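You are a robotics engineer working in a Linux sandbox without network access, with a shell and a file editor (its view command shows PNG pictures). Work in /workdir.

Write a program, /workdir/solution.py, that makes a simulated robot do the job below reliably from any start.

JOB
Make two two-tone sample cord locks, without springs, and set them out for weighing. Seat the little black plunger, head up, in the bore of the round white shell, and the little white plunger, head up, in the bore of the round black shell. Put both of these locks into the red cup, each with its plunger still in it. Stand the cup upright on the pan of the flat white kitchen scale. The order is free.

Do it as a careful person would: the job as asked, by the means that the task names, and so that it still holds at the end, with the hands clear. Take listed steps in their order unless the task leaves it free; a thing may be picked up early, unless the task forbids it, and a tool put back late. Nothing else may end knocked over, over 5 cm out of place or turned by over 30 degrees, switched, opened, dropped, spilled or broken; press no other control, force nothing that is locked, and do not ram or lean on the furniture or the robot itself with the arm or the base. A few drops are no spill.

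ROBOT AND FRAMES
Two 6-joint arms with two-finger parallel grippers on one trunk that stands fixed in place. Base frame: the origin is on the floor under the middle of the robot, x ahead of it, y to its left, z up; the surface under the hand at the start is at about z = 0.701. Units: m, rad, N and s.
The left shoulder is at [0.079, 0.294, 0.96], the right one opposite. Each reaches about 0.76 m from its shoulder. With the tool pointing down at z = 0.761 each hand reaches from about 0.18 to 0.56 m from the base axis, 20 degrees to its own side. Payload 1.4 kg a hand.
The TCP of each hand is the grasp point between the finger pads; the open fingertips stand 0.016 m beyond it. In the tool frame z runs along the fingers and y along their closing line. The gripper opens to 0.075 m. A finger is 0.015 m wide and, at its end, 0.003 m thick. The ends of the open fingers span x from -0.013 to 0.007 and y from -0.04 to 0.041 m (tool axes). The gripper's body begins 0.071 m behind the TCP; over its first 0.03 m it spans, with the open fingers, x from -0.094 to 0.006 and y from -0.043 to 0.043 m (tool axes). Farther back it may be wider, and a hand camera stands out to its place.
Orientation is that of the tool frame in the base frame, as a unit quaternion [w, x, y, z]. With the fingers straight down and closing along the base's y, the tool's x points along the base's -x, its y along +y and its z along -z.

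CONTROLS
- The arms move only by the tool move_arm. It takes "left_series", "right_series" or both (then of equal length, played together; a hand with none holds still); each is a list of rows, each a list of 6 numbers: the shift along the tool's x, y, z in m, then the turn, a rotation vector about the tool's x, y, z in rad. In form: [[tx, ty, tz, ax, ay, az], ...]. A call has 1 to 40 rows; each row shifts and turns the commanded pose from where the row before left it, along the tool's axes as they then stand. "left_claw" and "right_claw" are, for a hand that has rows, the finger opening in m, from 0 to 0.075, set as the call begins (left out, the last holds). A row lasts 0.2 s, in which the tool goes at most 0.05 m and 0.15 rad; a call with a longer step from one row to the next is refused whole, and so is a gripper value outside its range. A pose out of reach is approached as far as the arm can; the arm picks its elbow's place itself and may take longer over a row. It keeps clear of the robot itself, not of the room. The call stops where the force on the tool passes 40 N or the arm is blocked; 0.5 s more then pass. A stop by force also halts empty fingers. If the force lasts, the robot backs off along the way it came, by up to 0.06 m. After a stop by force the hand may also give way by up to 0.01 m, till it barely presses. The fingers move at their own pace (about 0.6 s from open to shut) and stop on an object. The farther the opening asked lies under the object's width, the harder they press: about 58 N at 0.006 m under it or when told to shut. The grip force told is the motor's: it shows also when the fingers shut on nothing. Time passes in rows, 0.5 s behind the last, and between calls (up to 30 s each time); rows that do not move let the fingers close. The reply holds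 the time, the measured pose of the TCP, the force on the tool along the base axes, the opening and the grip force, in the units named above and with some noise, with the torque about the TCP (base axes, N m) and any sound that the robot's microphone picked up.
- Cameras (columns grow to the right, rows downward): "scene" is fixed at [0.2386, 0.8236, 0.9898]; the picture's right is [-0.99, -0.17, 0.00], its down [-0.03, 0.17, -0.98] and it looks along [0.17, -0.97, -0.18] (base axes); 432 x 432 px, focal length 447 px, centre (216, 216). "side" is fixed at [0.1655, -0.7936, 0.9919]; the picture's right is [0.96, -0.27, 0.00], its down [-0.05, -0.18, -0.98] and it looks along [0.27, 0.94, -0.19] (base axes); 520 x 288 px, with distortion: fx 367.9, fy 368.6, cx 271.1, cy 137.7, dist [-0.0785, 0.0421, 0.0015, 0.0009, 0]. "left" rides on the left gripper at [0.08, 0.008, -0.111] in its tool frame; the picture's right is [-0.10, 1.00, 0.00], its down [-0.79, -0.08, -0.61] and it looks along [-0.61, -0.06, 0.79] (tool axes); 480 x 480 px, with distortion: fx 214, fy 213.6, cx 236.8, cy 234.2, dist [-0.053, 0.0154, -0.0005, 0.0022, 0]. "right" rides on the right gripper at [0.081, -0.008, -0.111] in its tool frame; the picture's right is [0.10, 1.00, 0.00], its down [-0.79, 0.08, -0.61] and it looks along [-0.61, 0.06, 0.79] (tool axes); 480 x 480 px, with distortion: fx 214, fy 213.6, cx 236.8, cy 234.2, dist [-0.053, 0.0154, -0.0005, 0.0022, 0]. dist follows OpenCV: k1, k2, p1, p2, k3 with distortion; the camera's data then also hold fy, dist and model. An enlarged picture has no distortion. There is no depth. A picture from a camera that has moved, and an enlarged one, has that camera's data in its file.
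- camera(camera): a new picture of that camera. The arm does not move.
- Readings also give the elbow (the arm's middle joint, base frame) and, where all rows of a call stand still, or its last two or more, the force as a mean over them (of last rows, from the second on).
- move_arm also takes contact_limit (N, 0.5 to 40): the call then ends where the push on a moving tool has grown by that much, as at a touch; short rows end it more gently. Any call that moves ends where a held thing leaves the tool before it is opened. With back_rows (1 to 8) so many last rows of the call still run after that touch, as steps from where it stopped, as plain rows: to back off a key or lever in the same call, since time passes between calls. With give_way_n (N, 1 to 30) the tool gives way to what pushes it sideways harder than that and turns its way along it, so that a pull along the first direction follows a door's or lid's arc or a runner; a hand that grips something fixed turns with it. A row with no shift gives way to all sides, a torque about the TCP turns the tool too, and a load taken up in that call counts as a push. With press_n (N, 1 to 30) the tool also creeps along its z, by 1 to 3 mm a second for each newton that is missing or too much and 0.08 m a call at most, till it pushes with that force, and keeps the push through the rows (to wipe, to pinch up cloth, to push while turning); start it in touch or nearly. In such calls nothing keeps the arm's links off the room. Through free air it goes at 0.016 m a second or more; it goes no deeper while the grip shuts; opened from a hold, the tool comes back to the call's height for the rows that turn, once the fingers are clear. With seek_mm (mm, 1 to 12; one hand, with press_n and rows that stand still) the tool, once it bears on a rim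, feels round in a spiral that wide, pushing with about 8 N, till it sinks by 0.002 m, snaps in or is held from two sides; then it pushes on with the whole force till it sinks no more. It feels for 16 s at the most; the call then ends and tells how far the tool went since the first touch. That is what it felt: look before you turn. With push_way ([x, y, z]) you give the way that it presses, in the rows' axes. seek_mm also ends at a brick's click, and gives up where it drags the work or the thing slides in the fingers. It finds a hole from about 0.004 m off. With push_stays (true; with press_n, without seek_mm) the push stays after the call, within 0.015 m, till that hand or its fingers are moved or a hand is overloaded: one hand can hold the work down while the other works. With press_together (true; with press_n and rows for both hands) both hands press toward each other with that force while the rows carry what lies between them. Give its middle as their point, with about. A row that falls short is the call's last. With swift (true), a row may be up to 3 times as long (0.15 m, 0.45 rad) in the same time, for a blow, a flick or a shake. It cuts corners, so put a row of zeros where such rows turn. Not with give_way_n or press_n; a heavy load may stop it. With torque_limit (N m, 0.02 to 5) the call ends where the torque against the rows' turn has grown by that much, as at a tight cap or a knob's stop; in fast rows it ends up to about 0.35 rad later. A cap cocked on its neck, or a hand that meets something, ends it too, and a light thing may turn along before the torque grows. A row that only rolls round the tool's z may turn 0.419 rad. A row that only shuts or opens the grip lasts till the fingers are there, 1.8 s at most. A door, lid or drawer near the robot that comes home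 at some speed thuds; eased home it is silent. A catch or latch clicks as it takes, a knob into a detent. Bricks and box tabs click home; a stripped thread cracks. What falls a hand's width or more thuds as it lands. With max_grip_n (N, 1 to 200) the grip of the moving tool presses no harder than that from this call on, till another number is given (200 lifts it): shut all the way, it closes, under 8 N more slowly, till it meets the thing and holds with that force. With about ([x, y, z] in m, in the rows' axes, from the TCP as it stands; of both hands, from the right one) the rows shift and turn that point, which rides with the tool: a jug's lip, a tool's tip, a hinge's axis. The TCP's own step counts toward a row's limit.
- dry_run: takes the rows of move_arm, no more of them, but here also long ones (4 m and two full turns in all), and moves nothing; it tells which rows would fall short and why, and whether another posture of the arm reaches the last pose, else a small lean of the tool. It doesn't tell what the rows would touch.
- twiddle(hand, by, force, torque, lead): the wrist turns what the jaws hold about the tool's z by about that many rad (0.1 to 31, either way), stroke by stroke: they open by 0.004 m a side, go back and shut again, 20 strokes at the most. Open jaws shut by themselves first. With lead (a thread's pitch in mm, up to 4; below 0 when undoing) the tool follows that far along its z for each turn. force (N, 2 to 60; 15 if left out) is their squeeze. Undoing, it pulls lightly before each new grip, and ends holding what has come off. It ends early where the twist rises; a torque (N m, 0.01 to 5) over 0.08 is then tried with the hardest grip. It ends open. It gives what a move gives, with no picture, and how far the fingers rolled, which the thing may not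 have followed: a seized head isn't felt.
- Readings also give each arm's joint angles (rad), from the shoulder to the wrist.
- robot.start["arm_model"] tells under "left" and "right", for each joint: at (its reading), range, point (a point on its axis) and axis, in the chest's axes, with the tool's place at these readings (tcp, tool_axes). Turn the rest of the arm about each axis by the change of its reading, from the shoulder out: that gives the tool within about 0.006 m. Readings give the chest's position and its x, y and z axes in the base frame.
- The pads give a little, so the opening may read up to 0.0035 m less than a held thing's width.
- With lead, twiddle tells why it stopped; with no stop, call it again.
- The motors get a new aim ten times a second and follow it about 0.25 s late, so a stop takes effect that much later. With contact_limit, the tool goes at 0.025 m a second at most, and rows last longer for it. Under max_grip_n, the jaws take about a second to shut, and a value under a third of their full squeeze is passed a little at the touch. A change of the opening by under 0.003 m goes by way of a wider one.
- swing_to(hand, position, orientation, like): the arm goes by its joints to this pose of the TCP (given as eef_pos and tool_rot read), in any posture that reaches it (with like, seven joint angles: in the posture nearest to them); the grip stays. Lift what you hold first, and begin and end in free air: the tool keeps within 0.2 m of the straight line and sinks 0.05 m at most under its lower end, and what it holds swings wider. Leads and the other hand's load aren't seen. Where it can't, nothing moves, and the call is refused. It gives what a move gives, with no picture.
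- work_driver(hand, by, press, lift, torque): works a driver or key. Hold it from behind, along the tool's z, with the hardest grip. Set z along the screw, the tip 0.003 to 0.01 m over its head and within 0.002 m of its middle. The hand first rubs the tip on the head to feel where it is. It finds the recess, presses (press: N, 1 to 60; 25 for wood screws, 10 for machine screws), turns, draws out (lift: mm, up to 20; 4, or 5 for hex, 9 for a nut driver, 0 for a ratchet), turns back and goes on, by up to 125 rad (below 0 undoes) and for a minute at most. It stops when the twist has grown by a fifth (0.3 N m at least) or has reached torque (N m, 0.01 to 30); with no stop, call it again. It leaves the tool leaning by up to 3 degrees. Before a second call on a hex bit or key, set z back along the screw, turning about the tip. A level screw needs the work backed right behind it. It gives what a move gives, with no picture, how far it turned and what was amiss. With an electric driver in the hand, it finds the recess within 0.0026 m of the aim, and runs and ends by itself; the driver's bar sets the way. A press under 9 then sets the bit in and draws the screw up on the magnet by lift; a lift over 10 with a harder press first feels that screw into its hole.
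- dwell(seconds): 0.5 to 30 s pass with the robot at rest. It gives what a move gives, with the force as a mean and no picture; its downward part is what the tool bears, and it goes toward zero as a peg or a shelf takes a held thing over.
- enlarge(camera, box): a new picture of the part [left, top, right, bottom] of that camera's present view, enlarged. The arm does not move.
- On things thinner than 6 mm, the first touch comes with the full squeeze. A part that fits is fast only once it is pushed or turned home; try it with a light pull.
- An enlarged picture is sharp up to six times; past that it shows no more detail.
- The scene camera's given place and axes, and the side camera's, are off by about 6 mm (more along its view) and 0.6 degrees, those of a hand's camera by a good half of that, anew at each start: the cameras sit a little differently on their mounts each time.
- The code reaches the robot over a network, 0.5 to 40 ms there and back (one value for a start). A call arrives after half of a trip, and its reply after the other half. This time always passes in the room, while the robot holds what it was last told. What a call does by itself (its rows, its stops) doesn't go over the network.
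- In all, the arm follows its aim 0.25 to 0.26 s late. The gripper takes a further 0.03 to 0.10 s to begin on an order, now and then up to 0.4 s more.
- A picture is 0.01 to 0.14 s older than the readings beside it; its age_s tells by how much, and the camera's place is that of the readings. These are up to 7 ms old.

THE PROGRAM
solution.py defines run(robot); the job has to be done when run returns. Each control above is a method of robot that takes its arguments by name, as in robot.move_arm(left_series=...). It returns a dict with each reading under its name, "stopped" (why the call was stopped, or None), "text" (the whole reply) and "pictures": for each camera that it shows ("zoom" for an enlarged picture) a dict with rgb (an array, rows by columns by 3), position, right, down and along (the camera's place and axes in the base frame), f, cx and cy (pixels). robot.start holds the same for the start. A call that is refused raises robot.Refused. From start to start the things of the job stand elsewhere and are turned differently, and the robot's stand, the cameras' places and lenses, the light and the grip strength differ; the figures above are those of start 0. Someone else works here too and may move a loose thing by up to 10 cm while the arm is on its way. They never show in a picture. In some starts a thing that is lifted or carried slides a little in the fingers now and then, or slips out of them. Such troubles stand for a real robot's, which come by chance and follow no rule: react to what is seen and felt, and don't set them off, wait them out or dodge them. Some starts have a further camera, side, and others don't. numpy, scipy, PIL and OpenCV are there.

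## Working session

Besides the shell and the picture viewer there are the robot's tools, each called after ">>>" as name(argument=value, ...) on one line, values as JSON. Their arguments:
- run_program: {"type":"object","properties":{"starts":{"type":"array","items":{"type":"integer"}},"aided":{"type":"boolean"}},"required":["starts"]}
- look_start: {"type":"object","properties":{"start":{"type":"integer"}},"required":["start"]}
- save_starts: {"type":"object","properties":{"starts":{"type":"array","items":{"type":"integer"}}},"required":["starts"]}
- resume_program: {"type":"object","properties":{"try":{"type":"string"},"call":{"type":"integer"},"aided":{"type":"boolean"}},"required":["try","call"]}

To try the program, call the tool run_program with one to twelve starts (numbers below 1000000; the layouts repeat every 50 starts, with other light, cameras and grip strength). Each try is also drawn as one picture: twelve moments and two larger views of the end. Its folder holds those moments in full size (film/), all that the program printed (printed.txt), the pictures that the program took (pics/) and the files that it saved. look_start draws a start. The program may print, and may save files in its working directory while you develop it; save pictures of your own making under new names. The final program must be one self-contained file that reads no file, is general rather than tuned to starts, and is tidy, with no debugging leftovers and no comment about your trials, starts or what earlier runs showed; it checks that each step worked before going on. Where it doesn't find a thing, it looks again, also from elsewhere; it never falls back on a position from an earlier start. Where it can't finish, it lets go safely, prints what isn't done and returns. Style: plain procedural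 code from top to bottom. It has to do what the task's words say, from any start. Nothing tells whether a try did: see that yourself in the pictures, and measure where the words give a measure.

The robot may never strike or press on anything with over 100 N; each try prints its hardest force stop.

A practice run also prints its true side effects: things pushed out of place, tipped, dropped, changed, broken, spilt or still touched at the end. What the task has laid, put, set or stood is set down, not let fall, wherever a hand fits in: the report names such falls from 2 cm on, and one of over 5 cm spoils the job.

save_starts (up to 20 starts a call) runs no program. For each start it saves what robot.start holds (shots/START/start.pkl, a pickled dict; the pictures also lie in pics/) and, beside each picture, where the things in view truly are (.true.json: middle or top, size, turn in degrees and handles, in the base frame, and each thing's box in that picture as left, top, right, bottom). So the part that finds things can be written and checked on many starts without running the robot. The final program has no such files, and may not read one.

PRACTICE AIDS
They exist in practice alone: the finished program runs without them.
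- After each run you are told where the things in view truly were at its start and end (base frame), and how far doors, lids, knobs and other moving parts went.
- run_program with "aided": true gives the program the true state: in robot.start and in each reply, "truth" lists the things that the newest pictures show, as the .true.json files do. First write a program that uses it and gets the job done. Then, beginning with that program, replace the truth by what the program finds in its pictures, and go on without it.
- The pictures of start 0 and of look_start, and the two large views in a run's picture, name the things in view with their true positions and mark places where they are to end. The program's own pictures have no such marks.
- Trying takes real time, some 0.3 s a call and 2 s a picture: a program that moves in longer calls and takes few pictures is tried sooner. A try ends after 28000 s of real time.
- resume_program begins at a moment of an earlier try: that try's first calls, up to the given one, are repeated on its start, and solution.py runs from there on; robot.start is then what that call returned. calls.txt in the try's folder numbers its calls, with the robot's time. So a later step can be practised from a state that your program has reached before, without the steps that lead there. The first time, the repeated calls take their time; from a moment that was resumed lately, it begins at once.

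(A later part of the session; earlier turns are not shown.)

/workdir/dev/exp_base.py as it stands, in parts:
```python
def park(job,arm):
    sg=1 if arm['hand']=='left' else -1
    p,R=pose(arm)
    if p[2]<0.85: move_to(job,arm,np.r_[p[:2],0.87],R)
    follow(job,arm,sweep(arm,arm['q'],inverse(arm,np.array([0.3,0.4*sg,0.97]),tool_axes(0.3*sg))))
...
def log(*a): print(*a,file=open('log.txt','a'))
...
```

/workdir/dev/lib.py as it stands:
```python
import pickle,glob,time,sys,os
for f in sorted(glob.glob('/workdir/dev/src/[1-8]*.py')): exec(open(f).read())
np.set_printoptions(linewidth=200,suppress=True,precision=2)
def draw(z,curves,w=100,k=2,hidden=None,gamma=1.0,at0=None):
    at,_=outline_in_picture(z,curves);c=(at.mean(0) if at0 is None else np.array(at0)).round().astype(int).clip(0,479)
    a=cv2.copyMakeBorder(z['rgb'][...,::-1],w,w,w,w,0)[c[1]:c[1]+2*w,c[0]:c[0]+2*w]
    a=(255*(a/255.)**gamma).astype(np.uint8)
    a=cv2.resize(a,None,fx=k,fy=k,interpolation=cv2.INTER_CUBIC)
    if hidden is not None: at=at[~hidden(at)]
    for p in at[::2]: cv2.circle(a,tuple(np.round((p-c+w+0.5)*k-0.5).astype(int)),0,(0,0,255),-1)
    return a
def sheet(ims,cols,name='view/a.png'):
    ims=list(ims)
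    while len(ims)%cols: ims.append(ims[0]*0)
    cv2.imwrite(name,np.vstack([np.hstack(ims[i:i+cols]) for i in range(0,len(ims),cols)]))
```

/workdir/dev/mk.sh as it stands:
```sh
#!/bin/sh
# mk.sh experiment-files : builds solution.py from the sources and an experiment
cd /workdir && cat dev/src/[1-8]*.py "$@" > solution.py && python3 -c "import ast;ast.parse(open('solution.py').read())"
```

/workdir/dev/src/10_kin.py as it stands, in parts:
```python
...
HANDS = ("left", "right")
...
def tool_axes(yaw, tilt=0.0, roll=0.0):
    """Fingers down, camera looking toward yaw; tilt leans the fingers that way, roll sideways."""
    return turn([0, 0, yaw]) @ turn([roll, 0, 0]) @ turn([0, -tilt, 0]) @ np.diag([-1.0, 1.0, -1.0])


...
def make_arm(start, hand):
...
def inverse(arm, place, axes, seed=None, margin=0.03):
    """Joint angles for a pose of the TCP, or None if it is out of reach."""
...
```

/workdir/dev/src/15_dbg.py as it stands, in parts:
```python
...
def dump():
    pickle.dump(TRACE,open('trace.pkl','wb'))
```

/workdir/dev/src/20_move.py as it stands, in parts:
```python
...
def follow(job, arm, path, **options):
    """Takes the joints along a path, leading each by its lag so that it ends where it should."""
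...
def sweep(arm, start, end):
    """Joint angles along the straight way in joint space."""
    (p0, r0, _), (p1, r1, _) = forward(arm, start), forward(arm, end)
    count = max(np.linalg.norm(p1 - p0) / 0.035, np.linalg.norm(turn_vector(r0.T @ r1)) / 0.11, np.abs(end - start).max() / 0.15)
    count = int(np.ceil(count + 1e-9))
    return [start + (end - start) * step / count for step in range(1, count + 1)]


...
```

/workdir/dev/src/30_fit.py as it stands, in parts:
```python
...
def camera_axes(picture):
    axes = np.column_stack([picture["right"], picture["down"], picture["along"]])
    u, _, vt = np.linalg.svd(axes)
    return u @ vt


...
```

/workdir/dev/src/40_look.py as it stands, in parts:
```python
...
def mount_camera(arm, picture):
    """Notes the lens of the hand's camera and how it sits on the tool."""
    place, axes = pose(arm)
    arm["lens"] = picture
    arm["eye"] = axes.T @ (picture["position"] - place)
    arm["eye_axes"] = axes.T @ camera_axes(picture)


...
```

View /workdir/view/a.png

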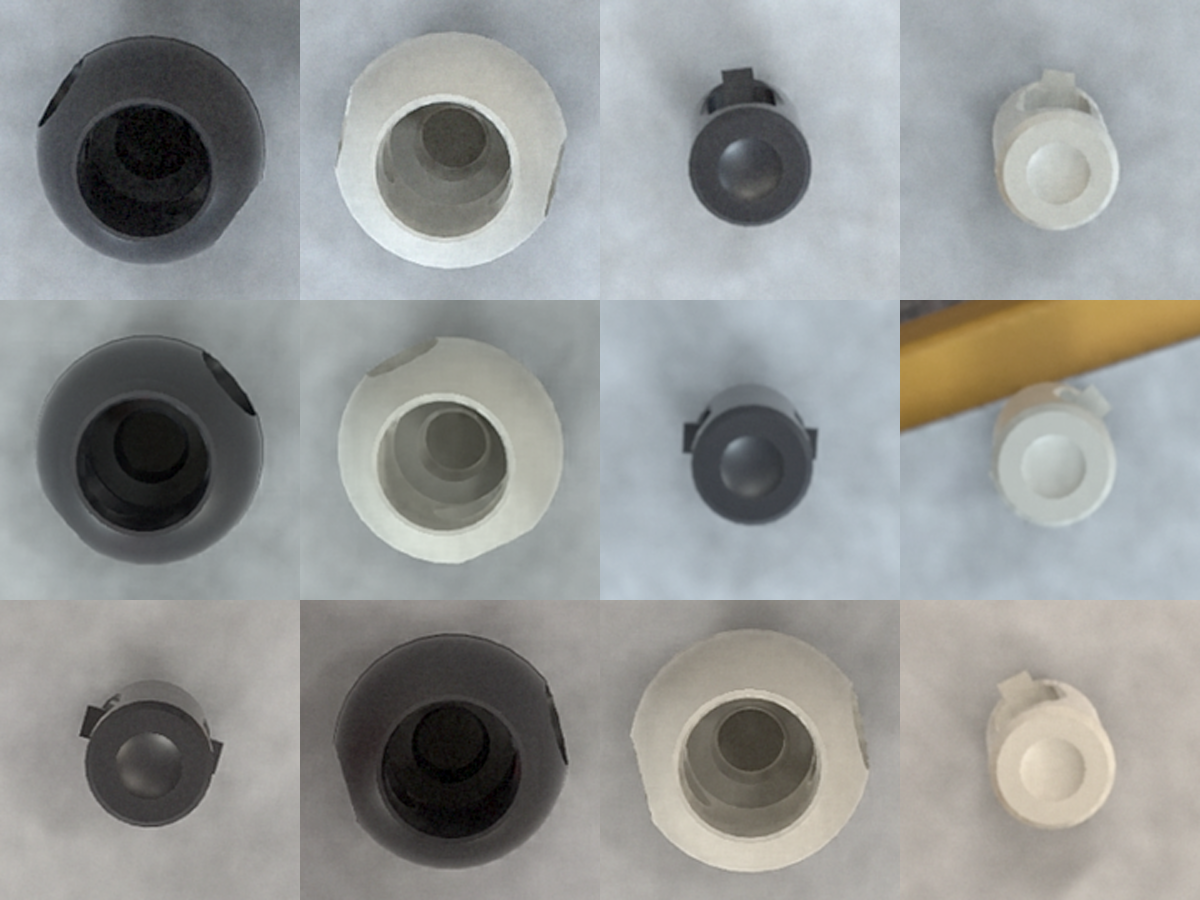

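```bash
cd /workdir; cat > dev/exp_sv.py <<'E'
def run2(robot):
    job={'robot':robot};arms={h:make_arm(robot.start,h) for h in HANDS}
    for h in HANDS: mount_camera(arms[h],robot.start['pictures'][h]);park(job,arms[h])
    D=[]
    for h,sg in (('left',1),('right',-1)):
        arm=arms[h]
        for P,tilt in (((0.33,0.14*sg,0.92),0.0),((0.46,0.15*sg,0.92),0.5)):
            q=inverse(arm,np.array(P),tool_axes(0,tilt))
            ok=follow(job,arm,sweep(arm,arm['q'],q),claw=0.075)
            r=robot.camera(camera=h)
            tiles=[robot.enlarge(camera=h,box=b)['pictures']['zoom'] for b in ([0,0,240,240],[240,0,480,240])]
            D.append(dict(h=h,arm=dict(arm),whole=r['pictures'][h],tiles=tiles,truth=r['truth'],ok=ok))
        park(job,arm)
    pickle.dump(D,open('log.pkl','wb'))
E
dev/mk.sh dev/exp_base.py dev/exp_sv.py
```

```text
(no output)
```

>>> run_program(starts=[0,1,2,3,4,5,6,7,8,9,27,31], aided=true)

```text
start 0: the program ran to its end; ended at 17 s after 20 calls; force stops 0; side effects: none; picture: runs/022_start0/film.png
truly, at the start (base frame, m): cord lock plunger middle [0.312, -0.017, 0.709], turned -18.0 degrees; shell bore top [0.344, 0.056, 0.702], turned -69.0 degrees; cord lock plunger middle [0.287, -0.134, 0.709], turned 135.0 degrees; shell bore top [0.244, 0.106, 0.702], turned -97.0 degrees; cord lock shell middle [0.244, 0.106, 0.709], turned -97.0 degrees; red cup for rejects middle [0.46, 0.14, 0.734], turned -90.0 degrees; cord lock shell middle [0.344, 0.056, 0.709], turned -69.0 degrees; kitchen scale pan top [0.658, 0.11, 0.719], turned -90.0 degrees; cord lock middle [0.458, 0.279, 0.718], turned 20.0 degrees; cord lock middle [0.473, 0.259, 0.718], turned -3.0 degrees; captive push button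 middle [0.459, 0.301, 0.724], slid to -0.0 (shut 0.0, open 0.003); cord lock middle [0.491, 0.259, 0.718], turned -14.0 degrees; cord lock middle [0.459, 0.301, 0.717], turned -157.0 degrees; captive push button middle [0.493, 0.266, 0.716], slid to -0.0 (shut 0.0, open 0.003); cord lock middle [0.489, 0.298, 0.718], turned 122.0 degrees; cord lock middle [0.463, 0.326, 0.718], turned 151.0 degrees
truly, at the end (base frame, m): cord lock plunger middle [0.312, -0.017, 0.709], turned -18.0 degrees; shell bore top [0.344, 0.056, 0.702], turned -69.0 degrees; cord lock plunger middle [0.287, -0.134, 0.709], turned 135.0 degrees; shell bore top [0.244, 0.106, 0.702], turned -97.0 degrees; cord lock shell middle [0.244, 0.106, 0.709], turned -97.0 degrees; red cup for rejects middle [0.46, 0.14, 0.734], turned -90.0 degrees; cord lock shell middle [0.344, 0.056, 0.709], turned -69.0 degrees; kitchen scale pan top [0.658, 0.11, 0.719], turned -90.0 degrees; captive push button middle [0.46, 0.333, 0.717], slid to -0.0 (shut 0.0, open 0.003); captive push button middle [0.459, 0.301, 0.724], slid to -0.0 (shut 0.0, open 0.003); cord lock middle [0.463, 0.326, 0.718], turned 151.0 degrees; cord lock middle [0.477, 0.348, 0.718], turned -66.0 degrees; cord lock middle [0.459, 0.301, 0.717], turned -157.0 degrees; captive push button middle [0.48, 0.331, 0.716], slid to -0.0 (shut 0.0, open 0.003); cord lock middle [0.482, 0.324, 0.718], turned 180.0 degrees; cord lock middle [0.458, 0.279, 0.718], turned 20.0 degrees
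truly, parts that move: captive push button slides from 0 (shut) to 3 (open) mm: -0 at the start, -0 to -0 on the way, -0 at the end; kitchen scale tare button slides from 0 (shut) to 2 (open) mm: -0 at the start, -0 to -0 on the way, -0 at the end

start 1: the program ran to its end; ended at 16 s after 20 calls; force stops 0; side effects: none; picture: runs/022_start1/film.png
truly, at the start (base frame, m): cord lock plunger middle [0.341, -0.04, 0.709], turned -123.0 degrees; shell bore top [0.316, 0.046, 0.702], turned -124.0 degrees; cord lock plunger middle [0.261, -0.028, 0.709], turned -68.0 degrees; shell bore top [0.368, 0.05, 0.702], turned -14.0 degrees; cord lock shell middle [0.368, 0.05, 0.709], turned -14.0 degrees; red cup for rejects middle [0.51, 0.09, 0.734], turned -90.0 degrees; cord lock shell middle [0.316, 0.046, 0.709], turned -124.0 degrees; kitchen scale pan top [0.708, 0.06, 0.719], turned -90.0 degrees; captive push button middle [0.509, 0.251, 0.724], slid to -0.0 (shut 0.0, open 0.003); cord lock middle [0.508, 0.229, 0.718], turned 20.0 degrees; cord lock middle [0.509, 0.251, 0.717], turned -157.0 degrees; cord lock middle [0.513, 0.276, 0.718], turned 151.0 degrees; captive push button middle [0.51, 0.283, 0.717], slid to -0.0 (shut 0.0, open 0.003); cord lock middle [0.523, 0.209, 0.718], turned -3.0 degrees; captive push button middle [0.522, 0.217, 0.716], slid to -0.0 (shut 0.0, open 0.003); cord lock middle [0.532, 0.274, 0.718], turned 180.0 degrees
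truly, at the end (base frame, m): cord lock plunger middle [0.341, -0.04, 0.709], turned -123.0 degrees; shell bore top [0.316, 0.046, 0.702], turned -124.0 degrees; cord lock plunger middle [0.261, -0.028, 0.709], turned -68.0 degrees; shell bore top [0.368, 0.05, 0.702], turned -14.0 degrees; cord lock shell middle [0.368, 0.05, 0.709], turned -14.0 degrees; red cup for rejects middle [0.51, 0.09, 0.734], turned -90.0 degrees; cord lock shell middle [0.316, 0.046, 0.709], turned -124.0 degrees; kitchen scale pan top [0.708, 0.06, 0.719], turned -90.0 degrees; captive push button middle [0.51, 0.283, 0.717], slid to -0.0 (shut 0.0, open 0.003); cord lock middle [0.513, 0.276, 0.718], turned 151.0 degrees; cord lock middle [0.527, 0.298, 0.718], turned -66.0 degrees; captive push button middle [0.509, 0.251, 0.724], slid to -0.0 (shut 0.0, open 0.003); cord lock middle [0.509, 0.251, 0.717], turned -157.0 degrees; captive push button middle [0.53, 0.281, 0.716], slid to -0.0 (shut 0.0, open 0.003); cord lock middle [0.532, 0.274, 0.718], turned 180.0 degrees; cord lock middle [0.508, 0.229, 0.718], turned 20.0 degrees
truly, parts that move: captive push button slides from 0 (shut) to 3 (open) mm: -0 at the start, -0 to -0 on the way, -0 at the end

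start 2: the program ran to its end; ended at 17 s after 20 calls; force stops 0; side effects: none; picture: runs/022_start2/film.png
truly, at the start (base frame, m): cord lock plunger middle [0.303, 0.046, 0.709], turned 101.0 degrees; shell bore top [0.396, 0.047, 0.702], turned 139.0 degrees; cord lock plunger middle [0.333, -0.121, 0.709], turned 163.0 degrees; shell bore top [0.44, 0.181, 0.702], turned -18.0 degrees; cord lock shell middle [0.44, 0.181, 0.709], turned -18.0 degrees; red cup for rejects middle [0.51, 0.14, 0.734], turned -90.0 degrees; cord lock shell middle [0.396, 0.047, 0.709], turned 139.0 degrees; kitchen scale pan top [0.708, 0.11, 0.719], turned -90.0 degrees; cord lock middle [0.508, 0.279, 0.718], turned 20.0 degrees; captive push button middle [0.509, 0.3, 0.724], slid to -0.0 (shut 0.0, open 0.003); cord lock middle [0.523, 0.259, 0.718], turned -3.0 degrees; cord lock middle [0.509, 0.3, 0.717], turned -157.0 degrees; cord lock middle [0.513, 0.326, 0.718], turned 151.0 degrees; cord lock middle [0.541, 0.259, 0.718], turned -14.0 degrees; cord lock middle [0.539, 0.298, 0.718], turned 122.0 degrees; cord lock middle [0.532, 0.324, 0.718], turned 180.0 degrees
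truly, at the end (base frame, m): cord lock plunger middle [0.303, 0.046, 0.709], turned 101.0 degrees; shell bore top [0.396, 0.047, 0.702], turned 139.0 degrees; cord lock plunger middle [0.333, -0.121, 0.709], turned 163.0 degrees; shell bore top [0.44, 0.181, 0.702], turned -18.0 degrees; cord lock shell middle [0.44, 0.181, 0.709], turned -18.0 degrees; red cup for rejects middle [0.51, 0.14, 0.734], turned -90.0 degrees; cord lock shell middle [0.396, 0.047, 0.709], turned 139.0 degrees; kitchen scale pan top [0.708, 0.11, 0.719], turned -90.0 degrees; captive push button middle [0.51, 0.333, 0.717], slid to -0.0 (shut 0.0, open 0.003); captive push button middle [0.509, 0.3, 0.724], slid to -0.0 (shut 0.0, open 0.003); cord lock middle [0.513, 0.326, 0.718], turned 151.0 degrees; cord lock middle [0.527, 0.348, 0.718], turned -66.0 degrees; cord lock middle [0.509, 0.3, 0.717], turned -157.0 degrees; cord lock middle [0.508, 0.279, 0.718], turned 20.0 degrees; captive push button middle [0.53, 0.331, 0.716], slid to -0.0 (shut 0.0, open 0.003); cord lock middle [0.532, 0.324, 0.718], turned 180.0 degrees
truly, parts that move: captive push button slides from 0 (shut) to 3 (open) mm: -0 at the start, -0 to -0 on the way, -0 at the end

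start 3: the program ran to its end; ended at 16 s after 20 calls; force stops 0; side effects: none; picture: runs/022_start3/film.png
truly, at the start (base frame, m): cord lock plunger middle [0.282, 0.036, 0.709], turned -89.0 degrees; shell bore top [0.288, 0.262, 0.702], turned 109.0 degrees; cord lock plunger middle [0.269, -0.068, 0.709], turned -19.0 degrees; shell bore top [0.399, 0.109, 0.702], turned 107.0 degrees; cord lock shell middle [0.399, 0.109, 0.709], turned 107.0 degrees; red cup for rejects middle [0.51, 0.19, 0.734], turned -90.0 degrees; cord lock shell middle [0.288, 0.262, 0.709], turned 109.0 degrees; kitchen scale pan top [0.708, 0.16, 0.719], turned -90.0 degrees; cord lock middle [0.508, 0.329, 0.718], turned 20.0 degrees; cord lock middle [0.509, 0.35, 0.717], turned -157.0 degrees; cord lock middle [0.523, 0.309, 0.718], turned -3.0 degrees; cord lock middle [0.513, 0.376, 0.718], turned 151.0 degrees; cord lock middle [0.541, 0.309, 0.718], turned -14.0 degrees; cord lock middle [0.532, 0.374, 0.718], turned 180.0 degrees; cord lock middle [0.539, 0.348, 0.718], turned 122.0 degrees; cord lock middle [0.527, 0.398, 0.718], turned -66.0 degrees
truly, at the end (base frame, m): shell bore top [0.288, 0.262, 0.702], turned 109.0 degrees; cord lock plunger middle [0.269, -0.068, 0.709], turned -19.0 degrees; shell bore top [0.399, 0.109, 0.702], turned 107.0 degrees; cord lock shell middle [0.399, 0.109, 0.709], turned 107.0 degrees; red cup for rejects middle [0.51, 0.19, 0.734], turned -90.0 degrees; cord lock shell middle [0.288, 0.262, 0.709], turned 109.0 degrees; kitchen scale pan top [0.708, 0.16, 0.719], turned -90.0 degrees; captive push button middle [0.509, 0.35, 0.724], slid to -0.0 (shut 0.0, open 0.003); captive push button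 middle [0.51, 0.383, 0.717], slid to -0.0 (shut 0.0, open 0.003); cord lock middle [0.513, 0.376, 0.718], turned 151.0 degrees; cord lock middle [0.509, 0.35, 0.717], turned -157.0 degrees; cord lock middle [0.508, 0.329, 0.718], turned 20.0 degrees; cord lock middle [0.527, 0.398, 0.718], turned -66.0 degrees; captive push button middle [0.53, 0.381, 0.716], slid to -0.0 (shut 0.0, open 0.003); cord lock middle [0.532, 0.374, 0.718], turned 180.0 degrees; cord lock middle [0.523, 0.309, 0.718], turned -3.0 degrees
truly, parts that move: kitchen scale tare button slides from 0 (shut) to 2 (open) mm: -0 at the start, -0 to -0 on the way, -0 at the end; captive push button slides from 0 (shut) to 3 (open) mm: -0 at the start, -0 to -0 on the way, -0 at the end

start 4: the program ran to its end; ended at 15 s after 20 calls; force stops 0; side effects: none; picture: runs/022_start4/film.png
truly, at the start (base frame, m): cord lock plunger middle [0.288, -0.077, 0.709], turned -18.0 degrees; shell bore top [0.245, 0.185, 0.702], turned -74.0 degrees; cord lock plunger middle [0.298, 0.069, 0.709], turned -80.0 degrees; shell bore top [0.319, 0.193, 0.702], turned -51.0 degrees; cord lock shell middle [0.319, 0.193, 0.709], turned -51.0 degrees; red cup for rejects middle [0.47, 0.197, 0.734], turned -179.0 degrees; cord lock shell middle [0.245, 0.185, 0.709], turned -74.0 degrees; kitchen scale pan top [0.658, 0.16, 0.719], turned -90.0 degrees; captive push button middle [0.459, 0.35, 0.724], slid to -0.0 (shut 0.0, open 0.003); cord lock middle [0.463, 0.376, 0.718], turned 151.0 degrees; cord lock middle [0.459, 0.35, 0.717], turned -157.0 degrees; cord lock middle [0.458, 0.329, 0.718], turned 20.0 degrees; cord lock middle [0.477, 0.398, 0.718], turned -66.0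 degrees; cord lock middle [0.482, 0.374, 0.718], turned 180.0 degrees; captive push button middle [0.472, 0.317, 0.716], slid to -0.0 (shut 0.0, open 0.003); cord lock middle [0.473, 0.309, 0.718], turned -3.0 degrees
truly, at the end (base frame, m): cord lock plunger middle [0.288, -0.077, 0.709], turned -18.0 degrees; shell bore top [0.245, 0.185, 0.702], turned -74.0 degrees; cord lock plunger middle [0.298, 0.069, 0.709], turned -80.0 degrees; shell bore top [0.319, 0.193, 0.702], turned -51.0 degrees; cord lock shell middle [0.319, 0.193, 0.709], turned -51.0 degrees; red cup for rejects middle [0.47, 0.197, 0.734], turned -179.0 degrees; cord lock shell middle [0.245, 0.185, 0.709], turned -74.0 degrees; kitchen scale pan top [0.658, 0.16, 0.719], turned -90.0 degrees; captive push button middle [0.459, 0.35, 0.724], slid to -0.0 (shut 0.0, open 0.003); captive push button middle [0.46, 0.383, 0.717], slid to -0.0 (shut 0.0, open 0.003); cord lock middle [0.463, 0.376, 0.718], turned 151.0 degrees; cord lock middle [0.459, 0.35, 0.717], turned -157.0 degrees; cord lock middle [0.458, 0.329, 0.718], turned 20.0 degrees; cord lock middle [0.477, 0.398, 0.718], turned -66.0 degrees; captive push button middle [0.459, 0.322, 0.716], slid to -0.0 (shut 0.0, open 0.003); captive push button middle [0.48, 0.381, 0.716], slid to -0.0 (shut 0.0, open 0.003)
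truly, parts that move: captive push button slides from 0 (shut) to 3 (open) mm: -0 at the start, -0 to -0 on the way, -0 at the end; kitchen scale tare button slides from 0 (shut) to 2 (open) mm: -0 at the start, -0 to -0 on the way, -0 at the end

start 5: the program ran to its end; ended at 17 s after 20 calls; force stops 0; side effects: none; picture: runs/022_start5/film.png
truly, at the start (base frame, m): cord lock plunger middle [0.394, -0.016, 0.709], turned 123.0 degrees; shell bore top [0.289, 0.236, 0.702], turned -1.0 degrees; cord lock plunger middle [0.283, -0.115, 0.709], turned -14.0 degrees; shell bore top [0.269, 0.084, 0.702], turned 10.0 degrees; cord lock shell middle [0.269, 0.084, 0.709], turned 10.0 degrees; red cup for rejects middle [0.428, 0.148, 0.734], turned 95.0 degrees; cord lock shell middle [0.289, 0.236, 0.709], turned -1.0 degrees; kitchen scale pan top [0.658, 0.11, 0.719], turned -90.0 degrees; captive push button middle [0.459, 0.3, 0.724], slid to -0.0 (shut 0.0, open 0.003); cord lock middle [0.458, 0.279, 0.718], turned 20.0 degrees; cord lock middle [0.459, 0.3, 0.717], turned -157.0 degrees; cord lock middle [0.463, 0.326, 0.718], turned 151.0 degrees; cord lock middle [0.473, 0.259, 0.718], turned -3.0 degrees; captive push button middle [0.472, 0.267, 0.716], slid to -0.0 (shut 0.0, open 0.003); cord lock middle [0.477, 0.348, 0.718], turned -66.0 degrees; cord lock middle [0.482, 0.324, 0.718], turned 180.0 degrees
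truly, at the end (base frame, m): cord lock plunger middle [0.394, -0.016, 0.709], turned 123.0 degrees; shell bore top [0.289, 0.236, 0.702], turned -1.0 degrees; cord lock plunger middle [0.283, -0.115, 0.709], turned -14.0 degrees; shell bore top [0.269, 0.084, 0.702], turned 10.0 degrees; cord lock shell middle [0.269, 0.084, 0.709], turned 10.0 degrees; red cup for rejects middle [0.428, 0.148, 0.734], turned 95.0 degrees; cord lock shell middle [0.289, 0.236, 0.709], turned -1.0 degrees; kitchen scale pan top [0.658, 0.11, 0.719], turned -90.0 degrees; captive push button middle [0.46, 0.333, 0.717], slid to -0.0 (shut 0.0, open 0.003); captive push button middle [0.459, 0.3, 0.724], slid to -0.0 (shut 0.0, open 0.003); cord lock middle [0.463, 0.326, 0.718], turned 151.0 degrees; cord lock middle [0.477, 0.348, 0.718], turned -66.0 degrees; cord lock middle [0.459, 0.3, 0.717], turned -157.0 degrees; captive push button middle [0.483, 0.353, 0.716], slid to -0.0 (shut 0.0, open 0.003); captive push button middle [0.48, 0.331, 0.716], slid to -0.0 (shut 0.0, open 0.003); cord lock middle [0.458, 0.279, 0.718], turned 20.0 degrees
truly, parts that move: captive push button slides from 0 (shut) to 3 (open) mm: -0 at the start, -0 to -0 on the way, -0 at the end

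start 6: the program ran to its end; ended at 16 s after 20 calls; force stops 0; side effects: none; picture: runs/022_start6/film.png
truly, at the start (base frame, m): cord lock plunger middle [0.272, -0.01, 0.709], turned 53.0 degrees; shell bore top [0.353, 0.225, 0.702], turned 18.0 degrees; cord lock plunger middle [0.445, -0.139, 0.709], turned 155.0 degrees; shell bore top [0.411, 0.072, 0.702], turned -118.0 degrees; cord lock shell middle [0.411, 0.072, 0.709], turned -118.0 degrees; red cup for rejects middle [0.515, 0.093, 0.734], turned -168.0 degrees; cord lock shell middle [0.353, 0.225, 0.709], turned 18.0 degrees; kitchen scale pan top [0.708, 0.06, 0.719], turned -90.0 degrees; captive push button middle [0.509, 0.251, 0.724], slid to -0.0 (shut 0.0, open 0.003); cord lock middle [0.508, 0.229, 0.718], turned 20.0 degrees; cord lock middle [0.509, 0.251, 0.717], turned -157.0 degrees; cord lock middle [0.513, 0.276, 0.718], turned 151.0 degrees; cord lock middle [0.523, 0.209, 0.718], turned -3.0 degrees; cord lock middle [0.527, 0.298, 0.718], turned -66.0 degrees; cord lock middle [0.532, 0.274, 0.718], turned 180.0 degrees; cord lock middle [0.539, 0.248, 0.718], turned 122.0 degrees
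truly, at the end (base frame, m): cord lock plunger middle [0.272, -0.01, 0.709], turned 53.0 degrees; shell bore top [0.353, 0.225, 0.702], turned 18.0 degrees; cord lock plunger middle [0.445, -0.139, 0.709], turned 155.0 degrees; shell bore top [0.411, 0.072, 0.702], turned -118.0 degrees; cord lock shell middle [0.411, 0.072, 0.709], turned -118.0 degrees; red cup for rejects middle [0.515, 0.093, 0.734], turned -168.0 degrees; cord lock shell middle [0.353, 0.225, 0.709], turned 18.0 degrees; kitchen scale pan top [0.708, 0.06, 0.719], turned -90.0 degrees; captive push button middle [0.51, 0.283, 0.717], slid to -0.0 (shut 0.0, open 0.003); cord lock middle [0.513, 0.276, 0.718], turned 151.0 degrees; cord lock middle [0.527, 0.298, 0.718], turned -66.0 degrees; captive push button middle [0.509, 0.251, 0.724], slid to -0.0 (shut 0.0, open 0.003); captive push button middle [0.533, 0.303, 0.716], slid to -0.0 (shut 0.0, open 0.003); cord lock middle [0.509, 0.251, 0.717], turned -157.0 degrees; captive push button middle [0.53, 0.281, 0.716], slid to -0.0 (shut 0.0, open 0.003); cord lock middle [0.532, 0.274, 0.718], turned 180.0 degrees
truly, parts that move: captive push button slides from 0 (shut) to 3 (open) mm: -0 at the start, -0 to -0 on the way, -0 at the end

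start 7: the program ran to its end; ended at 17 s after 20 calls; force stops 0; side effects: none; picture: runs/022_start7/film.png
truly, at the start (base frame, m): cord lock plunger middle [0.272, -0.117, 0.709], turned 126.0 degrees; shell bore top [0.219, 0.205, 0.702], turned 95.0 degrees; cord lock plunger middle [0.369, 0.043, 0.709], turned 41.0 degrees; shell bore top [0.29, 0.1, 0.702], turned -127.0 degrees; cord lock shell middle [0.29, 0.1, 0.709], turned -127.0 degrees; red cup for rejects middle [0.46, 0.14, 0.734], turned -90.0 degrees; cord lock shell middle [0.219, 0.205, 0.709], turned 95.0 degrees; kitchen scale pan top [0.658, 0.11, 0.719], turned -90.0 degrees; captive push button middle [0.459, 0.3, 0.724], slid to -0.0 (shut 0.0, open 0.003); cord lock middle [0.458, 0.279, 0.718], turned 20.0 degrees; cord lock middle [0.459, 0.3, 0.717], turned -157.0 degrees; cord lock middle [0.463, 0.326, 0.718], turned 151.0 degrees; cord lock middle [0.473, 0.259, 0.718], turned -3.0 degrees; cord lock middle [0.482, 0.324, 0.718], turned 180.0 degrees; captive push button middle [0.493, 0.303, 0.722], slid to -0.0 (shut 0.0, open 0.003); cord lock middle [0.489, 0.298, 0.718], turned 122.0 degrees
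truly, at the end (base frame, m): cord lock plunger middle [0.272, -0.117, 0.709], turned 126.0 degrees; shell bore top [0.219, 0.205, 0.702], turned 95.0 degrees; cord lock plunger middle [0.369, 0.043, 0.709], turned 41.0 degrees; shell bore top [0.29, 0.1, 0.702], turned -127.0 degrees; cord lock shell middle [0.29, 0.1, 0.709], turned -127.0 degrees; red cup for rejects middle [0.46, 0.14, 0.734], turned -90.0 degrees; cord lock shell middle [0.219, 0.205, 0.709], turned 95.0 degrees; kitchen scale pan top [0.658, 0.11, 0.719], turned -90.0 degrees; captive push button middle [0.46, 0.333, 0.717], slid to -0.0 (shut 0.0, open 0.003); captive push button middle [0.459, 0.3, 0.724], slid to -0.0 (shut 0.0, open 0.003); cord lock middle [0.463, 0.326, 0.718], turned 151.0 degrees; cord lock middle [0.477, 0.348, 0.718], turned -66.0 degrees; cord lock middle [0.459, 0.3, 0.717], turned -157.0 degrees; captive push button middle [0.483, 0.353, 0.716], slid to -0.0 (shut 0.0, open 0.003); captive push button middle [0.48, 0.331, 0.716], slid to -0.0 (shut 0.0, open 0.003); cord lock middle [0.482, 0.324, 0.718], turned 180.0 degrees
truly, parts that move: captive push button slides from 0 (shut) to 3 (open) mm: -0 at the start, -0 to -0 on the way, -0 at the end; kitchen scale tare button slides from 0 (shut) to 2 (open) mm: -0 at the start, -0 to -0 on the way, -0 at the end

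start 8: the program ran to its end; ended at 16 s after 20 calls; force stops 0; side effects: none; picture: runs/022_start8/film.png
truly, at the start (base frame, m): cord lock plunger middle [0.309, 0.151, 0.709], turned 69.0 degrees; shell bore top [0.351, 0.27, 0.702], turned -83.0 degrees; cord lock plunger middle [0.316, -0.08, 0.709], turned 68.0 degrees; shell bore top [0.392, 0.222, 0.702], turned 142.0 degrees; cord lock shell middle [0.392, 0.222, 0.709], turned 142.0 degrees; red cup for rejects middle [0.46, 0.19, 0.734], turned -90.0 degrees; cord lock shell middle [0.351, 0.27, 0.709], turned -83.0 degrees; kitchen scale pan top [0.658, 0.16, 0.719], turned -90.0 degrees; captive push button middle [0.459, 0.35, 0.724], slid to -0.0 (shut 0.0, open 0.003); captive push button middle [0.46, 0.383, 0.717], slid to -0.0 (shut 0.0, open 0.003); cord lock middle [0.463, 0.376, 0.718], turned 151.0 degrees; cord lock middle [0.458, 0.329, 0.718], turned 20.0 degrees; cord lock middle [0.459, 0.35, 0.717], turned -157.0 degrees; cord lock middle [0.477, 0.398, 0.718], turned -66.0 degrees; cord lock middle [0.482, 0.374, 0.718], turned 180.0 degrees; cord lock middle [0.473, 0.309, 0.718], turned -3.0 degrees
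truly, at the end (base frame, m): shell bore top [0.351, 0.27, 0.702], turned -83.0 degrees; cord lock plunger middle [0.316, -0.08, 0.709], turned 68.0 degrees; shell bore top [0.392, 0.222, 0.702], turned 142.0 degrees; cord lock shell middle [0.392, 0.222, 0.709], turned 142.0 degrees; red cup for rejects middle [0.46, 0.19, 0.734], turned -90.0 degrees; cord lock shell middle [0.351, 0.27, 0.709], turned -83.0 degrees; kitchen scale pan top [0.658, 0.16, 0.719], turned -90.0 degrees; captive push button middle [0.459, 0.35, 0.724], slid to -0.0 (shut 0.0, open 0.003); captive push button middle [0.46, 0.383, 0.717], slid to -0.0 (shut 0.0, open 0.003); cord lock middle [0.463, 0.376, 0.718], turned 151.0 degrees; cord lock middle [0.459, 0.35, 0.717], turned -157.0 degrees; cord lock middle [0.477, 0.398, 0.718], turned -66.0 degrees; cord lock middle [0.458, 0.329, 0.718], turned 20.0 degrees; captive push button middle [0.459, 0.322, 0.716], slid to -0.0 (shut 0.0, open 0.003); captive push button middle [0.48, 0.381, 0.716], slid to -0.0 (shut 0.0, open 0.003); cord lock middle [0.482, 0.374, 0.718], turned 180.0 degrees
truly, parts that move: captive push button slides from 0 (shut) to 3 (open) mm: -0 at the start, -0 to -0 on the way, -0 at the end; kitchen scale tare button slides from 0 (shut) to 2 (open) mm: -0 at the start, -0 to -0 on the way, -0 at the end

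start 9: the program ran to its end; ended at 16 s after 20 calls; force stops 0; side effects: none; picture: runs/022_start9/film.png
truly, at the start (base frame, m): cord lock plunger middle [0.237, -0.058, 0.709], turned 128.0 degrees; shell bore top [0.312, 0.214, 0.702], turned 48.0 degrees; cord lock plunger middle [0.257, -0.146, 0.709], turned 53.0 degrees; shell bore top [0.315, -0.101, 0.702], turned -89.0 degrees; cord lock shell middle [0.315, -0.101, 0.709], turned -89.0 degrees; red cup for rejects middle [0.329, 0.116, 0.734], turned -109.0 degrees; cord lock shell middle [0.312, 0.214, 0.709], turned 48.0 degrees; kitchen scale pan top [0.658, 0.06, 0.719], turned -90.0 degrees; captive push button middle [0.459, 0.25, 0.724], slid to -0.0 (shut 0.0, open 0.003); cord lock middle [0.458, 0.229, 0.718], turned 20.0 degrees; cord lock middle [0.459, 0.25, 0.717], turned -157.0 degrees; cord lock middle [0.473, 0.209, 0.718], turned -3.0 degrees; captive push button middle [0.472, 0.217, 0.716], slid to -0.0 (shut 0.0, open 0.003); cord lock middle [0.463, 0.276, 0.718], turned 151.0 degrees; captive push button middle [0.46, 0.283, 0.717], slid to -0.0 (shut 0.0, open 0.003); cord lock middle [0.491, 0.209, 0.718], turned -14.0 degrees
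truly, at the end (base frame, m): cord lock plunger middle [0.237, -0.058, 0.709], turned 128.0 degrees; shell bore top [0.312, 0.214, 0.702], turned 48.0 degrees; cord lock plunger middle [0.257, -0.146, 0.709], turned 53.0 degrees; shell bore top [0.315, -0.101, 0.702], turned -89.0 degrees; cord lock shell middle [0.315, -0.101, 0.709], turned -89.0 degrees; red cup for rejects middle [0.329, 0.116, 0.734], turned -109.0 degrees; cord lock shell middle [0.312, 0.214, 0.709], turned 48.0 degrees; kitchen scale pan top [0.658, 0.06, 0.719], turned -90.0 degrees; captive push button middle [0.46, 0.283, 0.717], slid to -0.0 (shut 0.0, open 0.003); cord lock middle [0.477, 0.298, 0.718], turned -66.0 degrees; cord lock middle [0.463, 0.276, 0.718], turned 151.0 degrees; captive push button middle [0.459, 0.25, 0.724], slid to -0.0 (shut 0.0, open 0.003); captive push button middle [0.48, 0.281, 0.716], slid to -0.0 (shut 0.0, open 0.003); cord lock middle [0.459, 0.25, 0.717], turned -157.0 degrees; cord lock middle [0.482, 0.274, 0.718], turned 180.0 degrees; captive push button middle [0.5, 0.283, 0.724], slid to -0.0 (shut 0.0, open 0.003)
truly, parts that move: captive push button slides from 0 (shut) to 3 (open) mm: -0 at the start, -0 to -0 on the way, -0 at the end

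start 27: the program ran to its end; ended at 17 s after 20 calls; force stops 0; side effects: none; picture: runs/022_start27/film.png
truly, at the start (base frame, m): cord lock plunger middle [0.521, 0.161, 0.709], turned -60.0 degrees; shell bore top [0.59, 0.117, 0.702], turned 47.0 degrees; cord lock plunger middle [0.471, 0.176, 0.709], turned -91.0 degrees; shell bore top [0.567, 0.031, 0.702], turned 177.0 degrees; cord lock shell middle [0.567, 0.031, 0.709], turned 177.0 degrees; red cup for rejects middle [0.64, -0.06, 0.734], turned 180.0 degrees; cord lock shell middle [0.59, 0.117, 0.709], turned 47.0 degrees; kitchen scale pan top [0.61, -0.258, 0.719], turned 180.0 degrees; plastic box middle [0.35, -0.141, 0.74], turned -147.0 degrees; bowl of soapy water middle [0.138, -0.225, 0.725], turned 180.0 degrees; kitchen scale tare button middle [0.555, -0.154, 0.72], slid to -0.0 (shut 0.0, open 0.002); kitchen scale middle [0.61, -0.24, 0.71], turned 180.0 degrees; parts scoop middle [0.04, -0.33, 0.715], turned -100.0 degrees
truly, at the end (base frame, m): cord lock plunger middle [0.521, 0.161, 0.709], turned -60.0 degrees; shell bore top [0.59, 0.117, 0.702], turned 47.0 degrees; cord lock plunger middle [0.471, 0.176, 0.709], turned -91.0 degrees; shell bore top [0.567, 0.031, 0.702], turned 177.0 degrees; cord lock shell middle [0.567, 0.031, 0.709], turned 177.0 degrees; red cup for rejects middle [0.64, -0.06, 0.734], turned 180.0 degrees; cord lock shell middle [0.59, 0.117, 0.709], turned 47.0 degrees; kitchen scale pan top [0.61, -0.258, 0.719], turned 180.0 degrees; captive push button middle [0.285, -0.457, 0.712], slid to -0.0 (shut 0.0, open 0.003); cord lock middle [0.311, -0.467, 0.713], turned 55.0 degrees; cord lock middle [0.283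, -0.464, 0.713], turned -145.0 degrees; captive push button middle [0.312, -0.475, 0.712], slid to -0.0 (shut 0.0, open 0.003); cord lock middle [0.246, -0.468, 0.713], turned 128.0 degrees; captive push button middle [0.245, -0.476, 0.712], slid to -0.0 (shut 0.0, open 0.003); captive push button middle [0.278, -0.502, 0.712], slid to -0.0 (shut 0.0, open 0.003); yellow tray for finished locks middle [0.26, -0.49, 0.717], turned 178.0 degrees
truly, parts that move: kitchen scale tare button slides from 0 (shut) to 2 (open) mm: -0 at the start, -0 to -0 on the way, -0 at the end; captive push button slides from 0 (shut) to 3 (open) mm: -0 at the start, -0 to -0 on the way, -0 at the end

start 31: the program ran to its end; ended at 17 s after 20 calls; force stops 0; side effects: none; picture: runs/022_start31/film.png
truly, at the start (base frame, m): cord lock plunger middle [0.424, -0.047, 0.709], turned 123.0 degrees; shell bore top [0.626, 0.027, 0.702], turned 13.0 degrees; cord lock plunger middle [0.478, -0.024, 0.709], turned 24.0 degrees; shell bore top [0.633, 0.138, 0.702], turned 175.0 degrees; cord lock shell middle [0.633, 0.138, 0.709], turned 175.0 degrees; red cup for rejects middle [0.59, -0.11, 0.734], turned 180.0 degrees; cord lock shell middle [0.626, 0.027, 0.709], turned 13.0 degrees; kitchen scale pan top [0.56, -0.308, 0.719], turned 180.0 degrees; plastic box middle [0.3, -0.191, 0.74], turned -147.0 degrees; kitchen scale tare button middle [0.505, -0.204, 0.72], slid to -0.0 (shut 0.0, open 0.002); bowl of soapy water middle [0.088, -0.275, 0.725], turned 180.0 degrees; kitchen scale middle [0.56, -0.29, 0.71], turned 180.0 degrees; captive push button middle [0.235, -0.507, 0.712], slid to -0.0 (shut 0.0, open 0.003); cord lock middle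 [0.261, -0.517, 0.713], turned 55.0 degrees; cord lock middle [0.233, -0.514, 0.713], turned -145.0 degrees
truly, at the end (base frame, m): cord lock plunger middle [0.424, -0.047, 0.709], turned 123.0 degrees; shell bore top [0.626, 0.027, 0.702], turned 13.0 degrees; cord lock plunger middle [0.478, -0.024, 0.709], turned 24.0 degrees; shell bore top [0.633, 0.138, 0.702], turned 175.0 degrees; cord lock shell middle [0.633, 0.138, 0.709], turned 175.0 degrees; red cup for rejects middle [0.59, -0.11, 0.734], turned 180.0 degrees; cord lock shell middle [0.626, 0.027, 0.709], turned 13.0 degrees; kitchen scale pan top [0.56, -0.308, 0.719], turned 180.0 degrees; cord lock middle [0.261, -0.517, 0.713], turned 55.0 degrees; captive push button middle [0.235, -0.507, 0.712], slid to -0.0 (shut 0.0, open 0.003); cord lock middle [0.233, -0.514, 0.713], turned -145.0 degrees; cord lock middle [0.196, -0.518, 0.713], turned 128.0 degrees; captive push button middle [0.195, -0.526, 0.712], slid to -0.0 (shut 0.0, open 0.003); plastic box middle [0.3, -0.191, 0.74], turned -147.0 degrees; captive push button middle [0.228, -0.552, 0.712], slid to -0.0 (shut 0.0, open 0.003); cord lock middle [0.262, -0.567, 0.713], turned 110.0 degrees
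truly, parts that move: kitchen scale tare button slides from 0 (shut) to 2 (open) mm: -0 at the start, -0 to -0 on the way, -0 at the end; captive push button slides from 0 (shut) to 3 (open) mm: -0 at the start, -0 to -0 on the way, -0 at the end
```

```bash
cd /workdir; cat > dev/t4.py <<'E'
exec(open('/workdir/dev/lib.py').read())
ims=[]
for s in sys.argv[1:]:
    for e in pickle.load(open(f'runs/022_start{s}/log.pkl','rb')):
        ims.append(np.ascontiguousarray(e['whole']['rgb'][:330,:,::-1]))
sheet(ims,4)
E
python3 dev/t4.py 2 9 31
```

```text
(no output)
```

View /workdir/view/a.png

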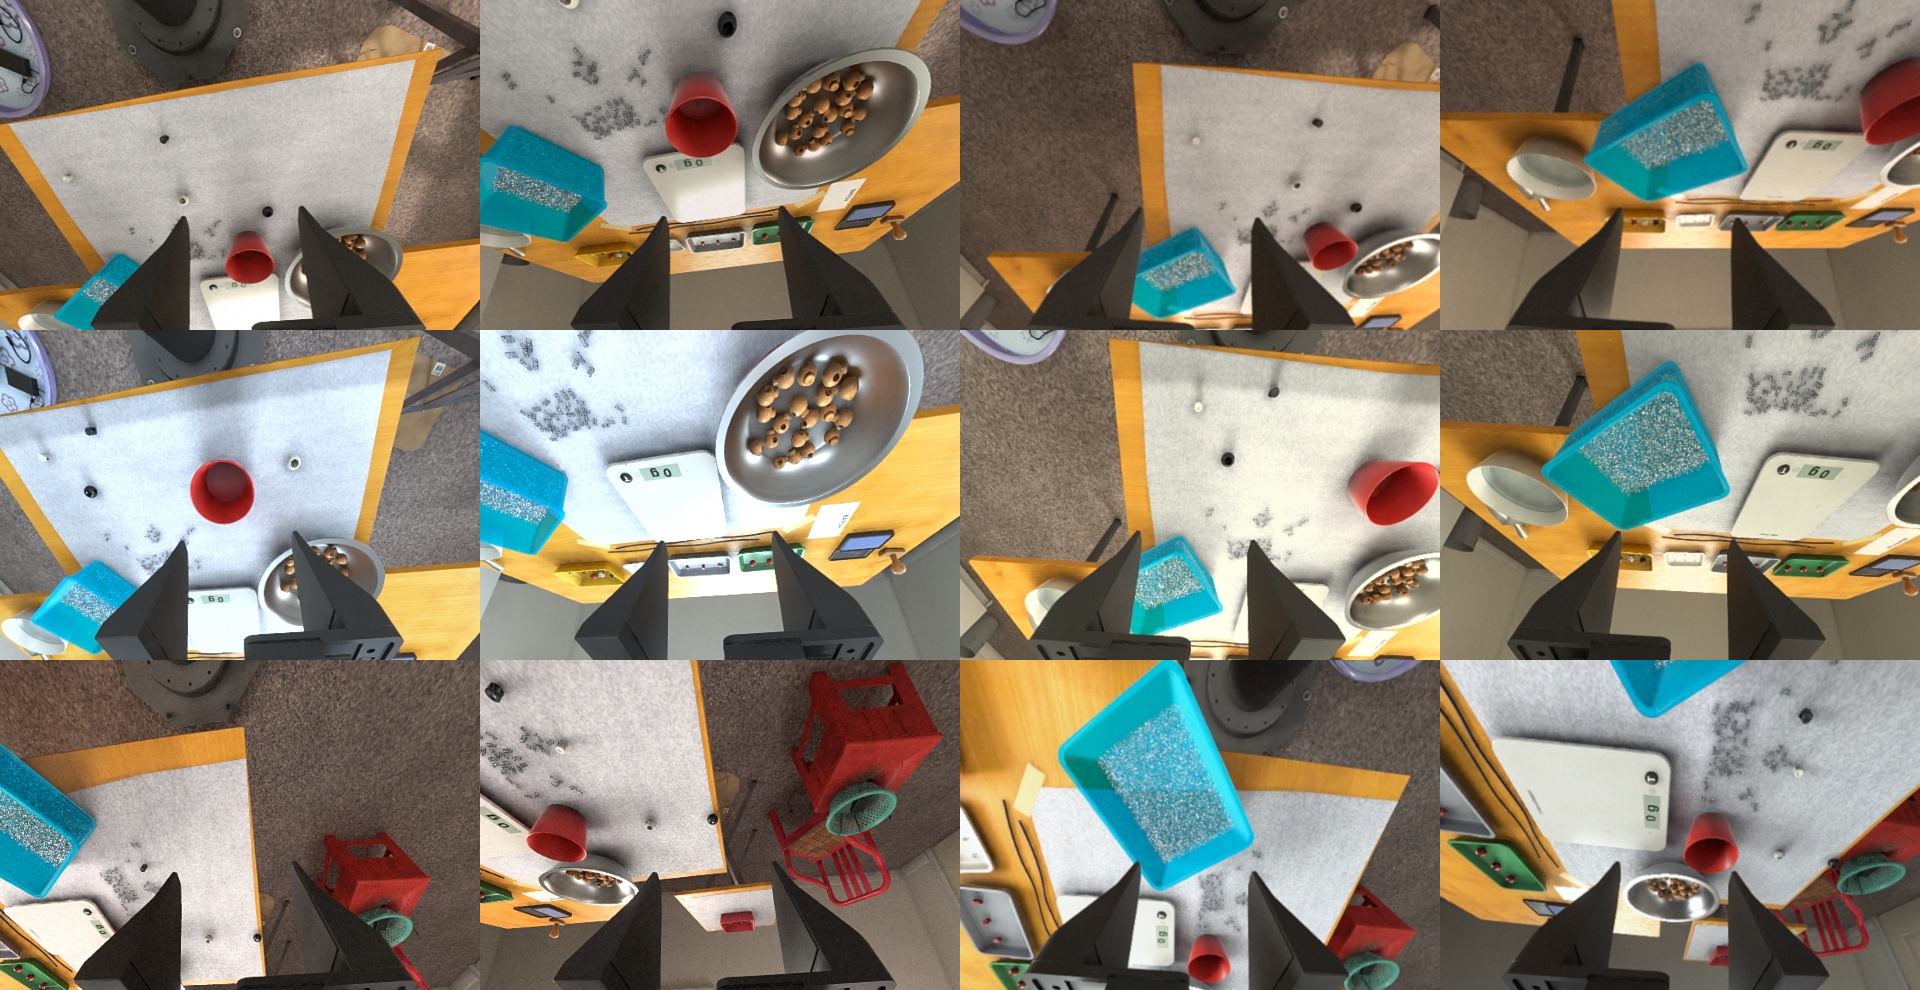

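```bash
cd /workdir; cat > dev/t5.py <<'E'
exec(open('/workdir/dev/lib.py').read())
TABLE=0.701
def project(picture,points):
    local=(points-picture['position'])@camera_axes(picture)
    x,y=(local[...,:2]/np.maximum(local[...,2:],1e-6)).transpose(-1,*range(local.ndim-1))
    k1,k2,p1,p2=picture.get('dist',[0]*4)[:4]
    r2=np.minimum(x*x+y*y,4);g=1+k1*r2+k2*r2*r2
    u=x*g+2*p1*x*y+p2*(r2+2*x*x);v=y*g+2*p2*x*y+p1*(r2+2*y*y)
    return np.stack([u*picture['f']+picture['cx'],v*picture.get('fy',picture['f'])+picture['cy']],-1).astype(np.float32)
def top(picture,z,cell=0.001):
    X,Y=np.meshgrid(np.arange(0.15,0.7,cell),np.arange(-0.3,0.36,cell),indexing='ij')
    at=project(picture,np.dstack([X,Y,X*0+z]))
    return cv2.remap(picture['rgb'],at[...,0],at[...,1],cv2.INTER_LINEAR)
if __name__=='__main__':
  ims=[]
  for s,i in [a.split(':') for a in sys.argv[1:]]:
    e=pickle.load(open(f'runs/022_start{s}/log.pkl','rb'))[int(i)]
    a=np.maximum(*[top(t,0.709) for t in e['tiles']])
    bg=cv2.medianBlur(a,45).astype(np.float32)+3
    r=np.log((cv2.GaussianBlur(a.astype(np.float32),(0,0),1.5)+3)/bg)
    lum=r.mean(2);warm=(r[...,0]+r[...,1])/2-r[...,2]
    g=lambda x:cv2.cvtColor(np.clip(128+x,0,255).astype(np.uint8),cv2.COLOR_GRAY2BGR)
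    ims+=[a[:400,:,::-1],g(lum*400)[:400],g(warm*1000)[:400]]
  sheet(ims,3)
E
python3 dev/t5.py 9:2 2:2 1:0 
```

```text
(no output)
```

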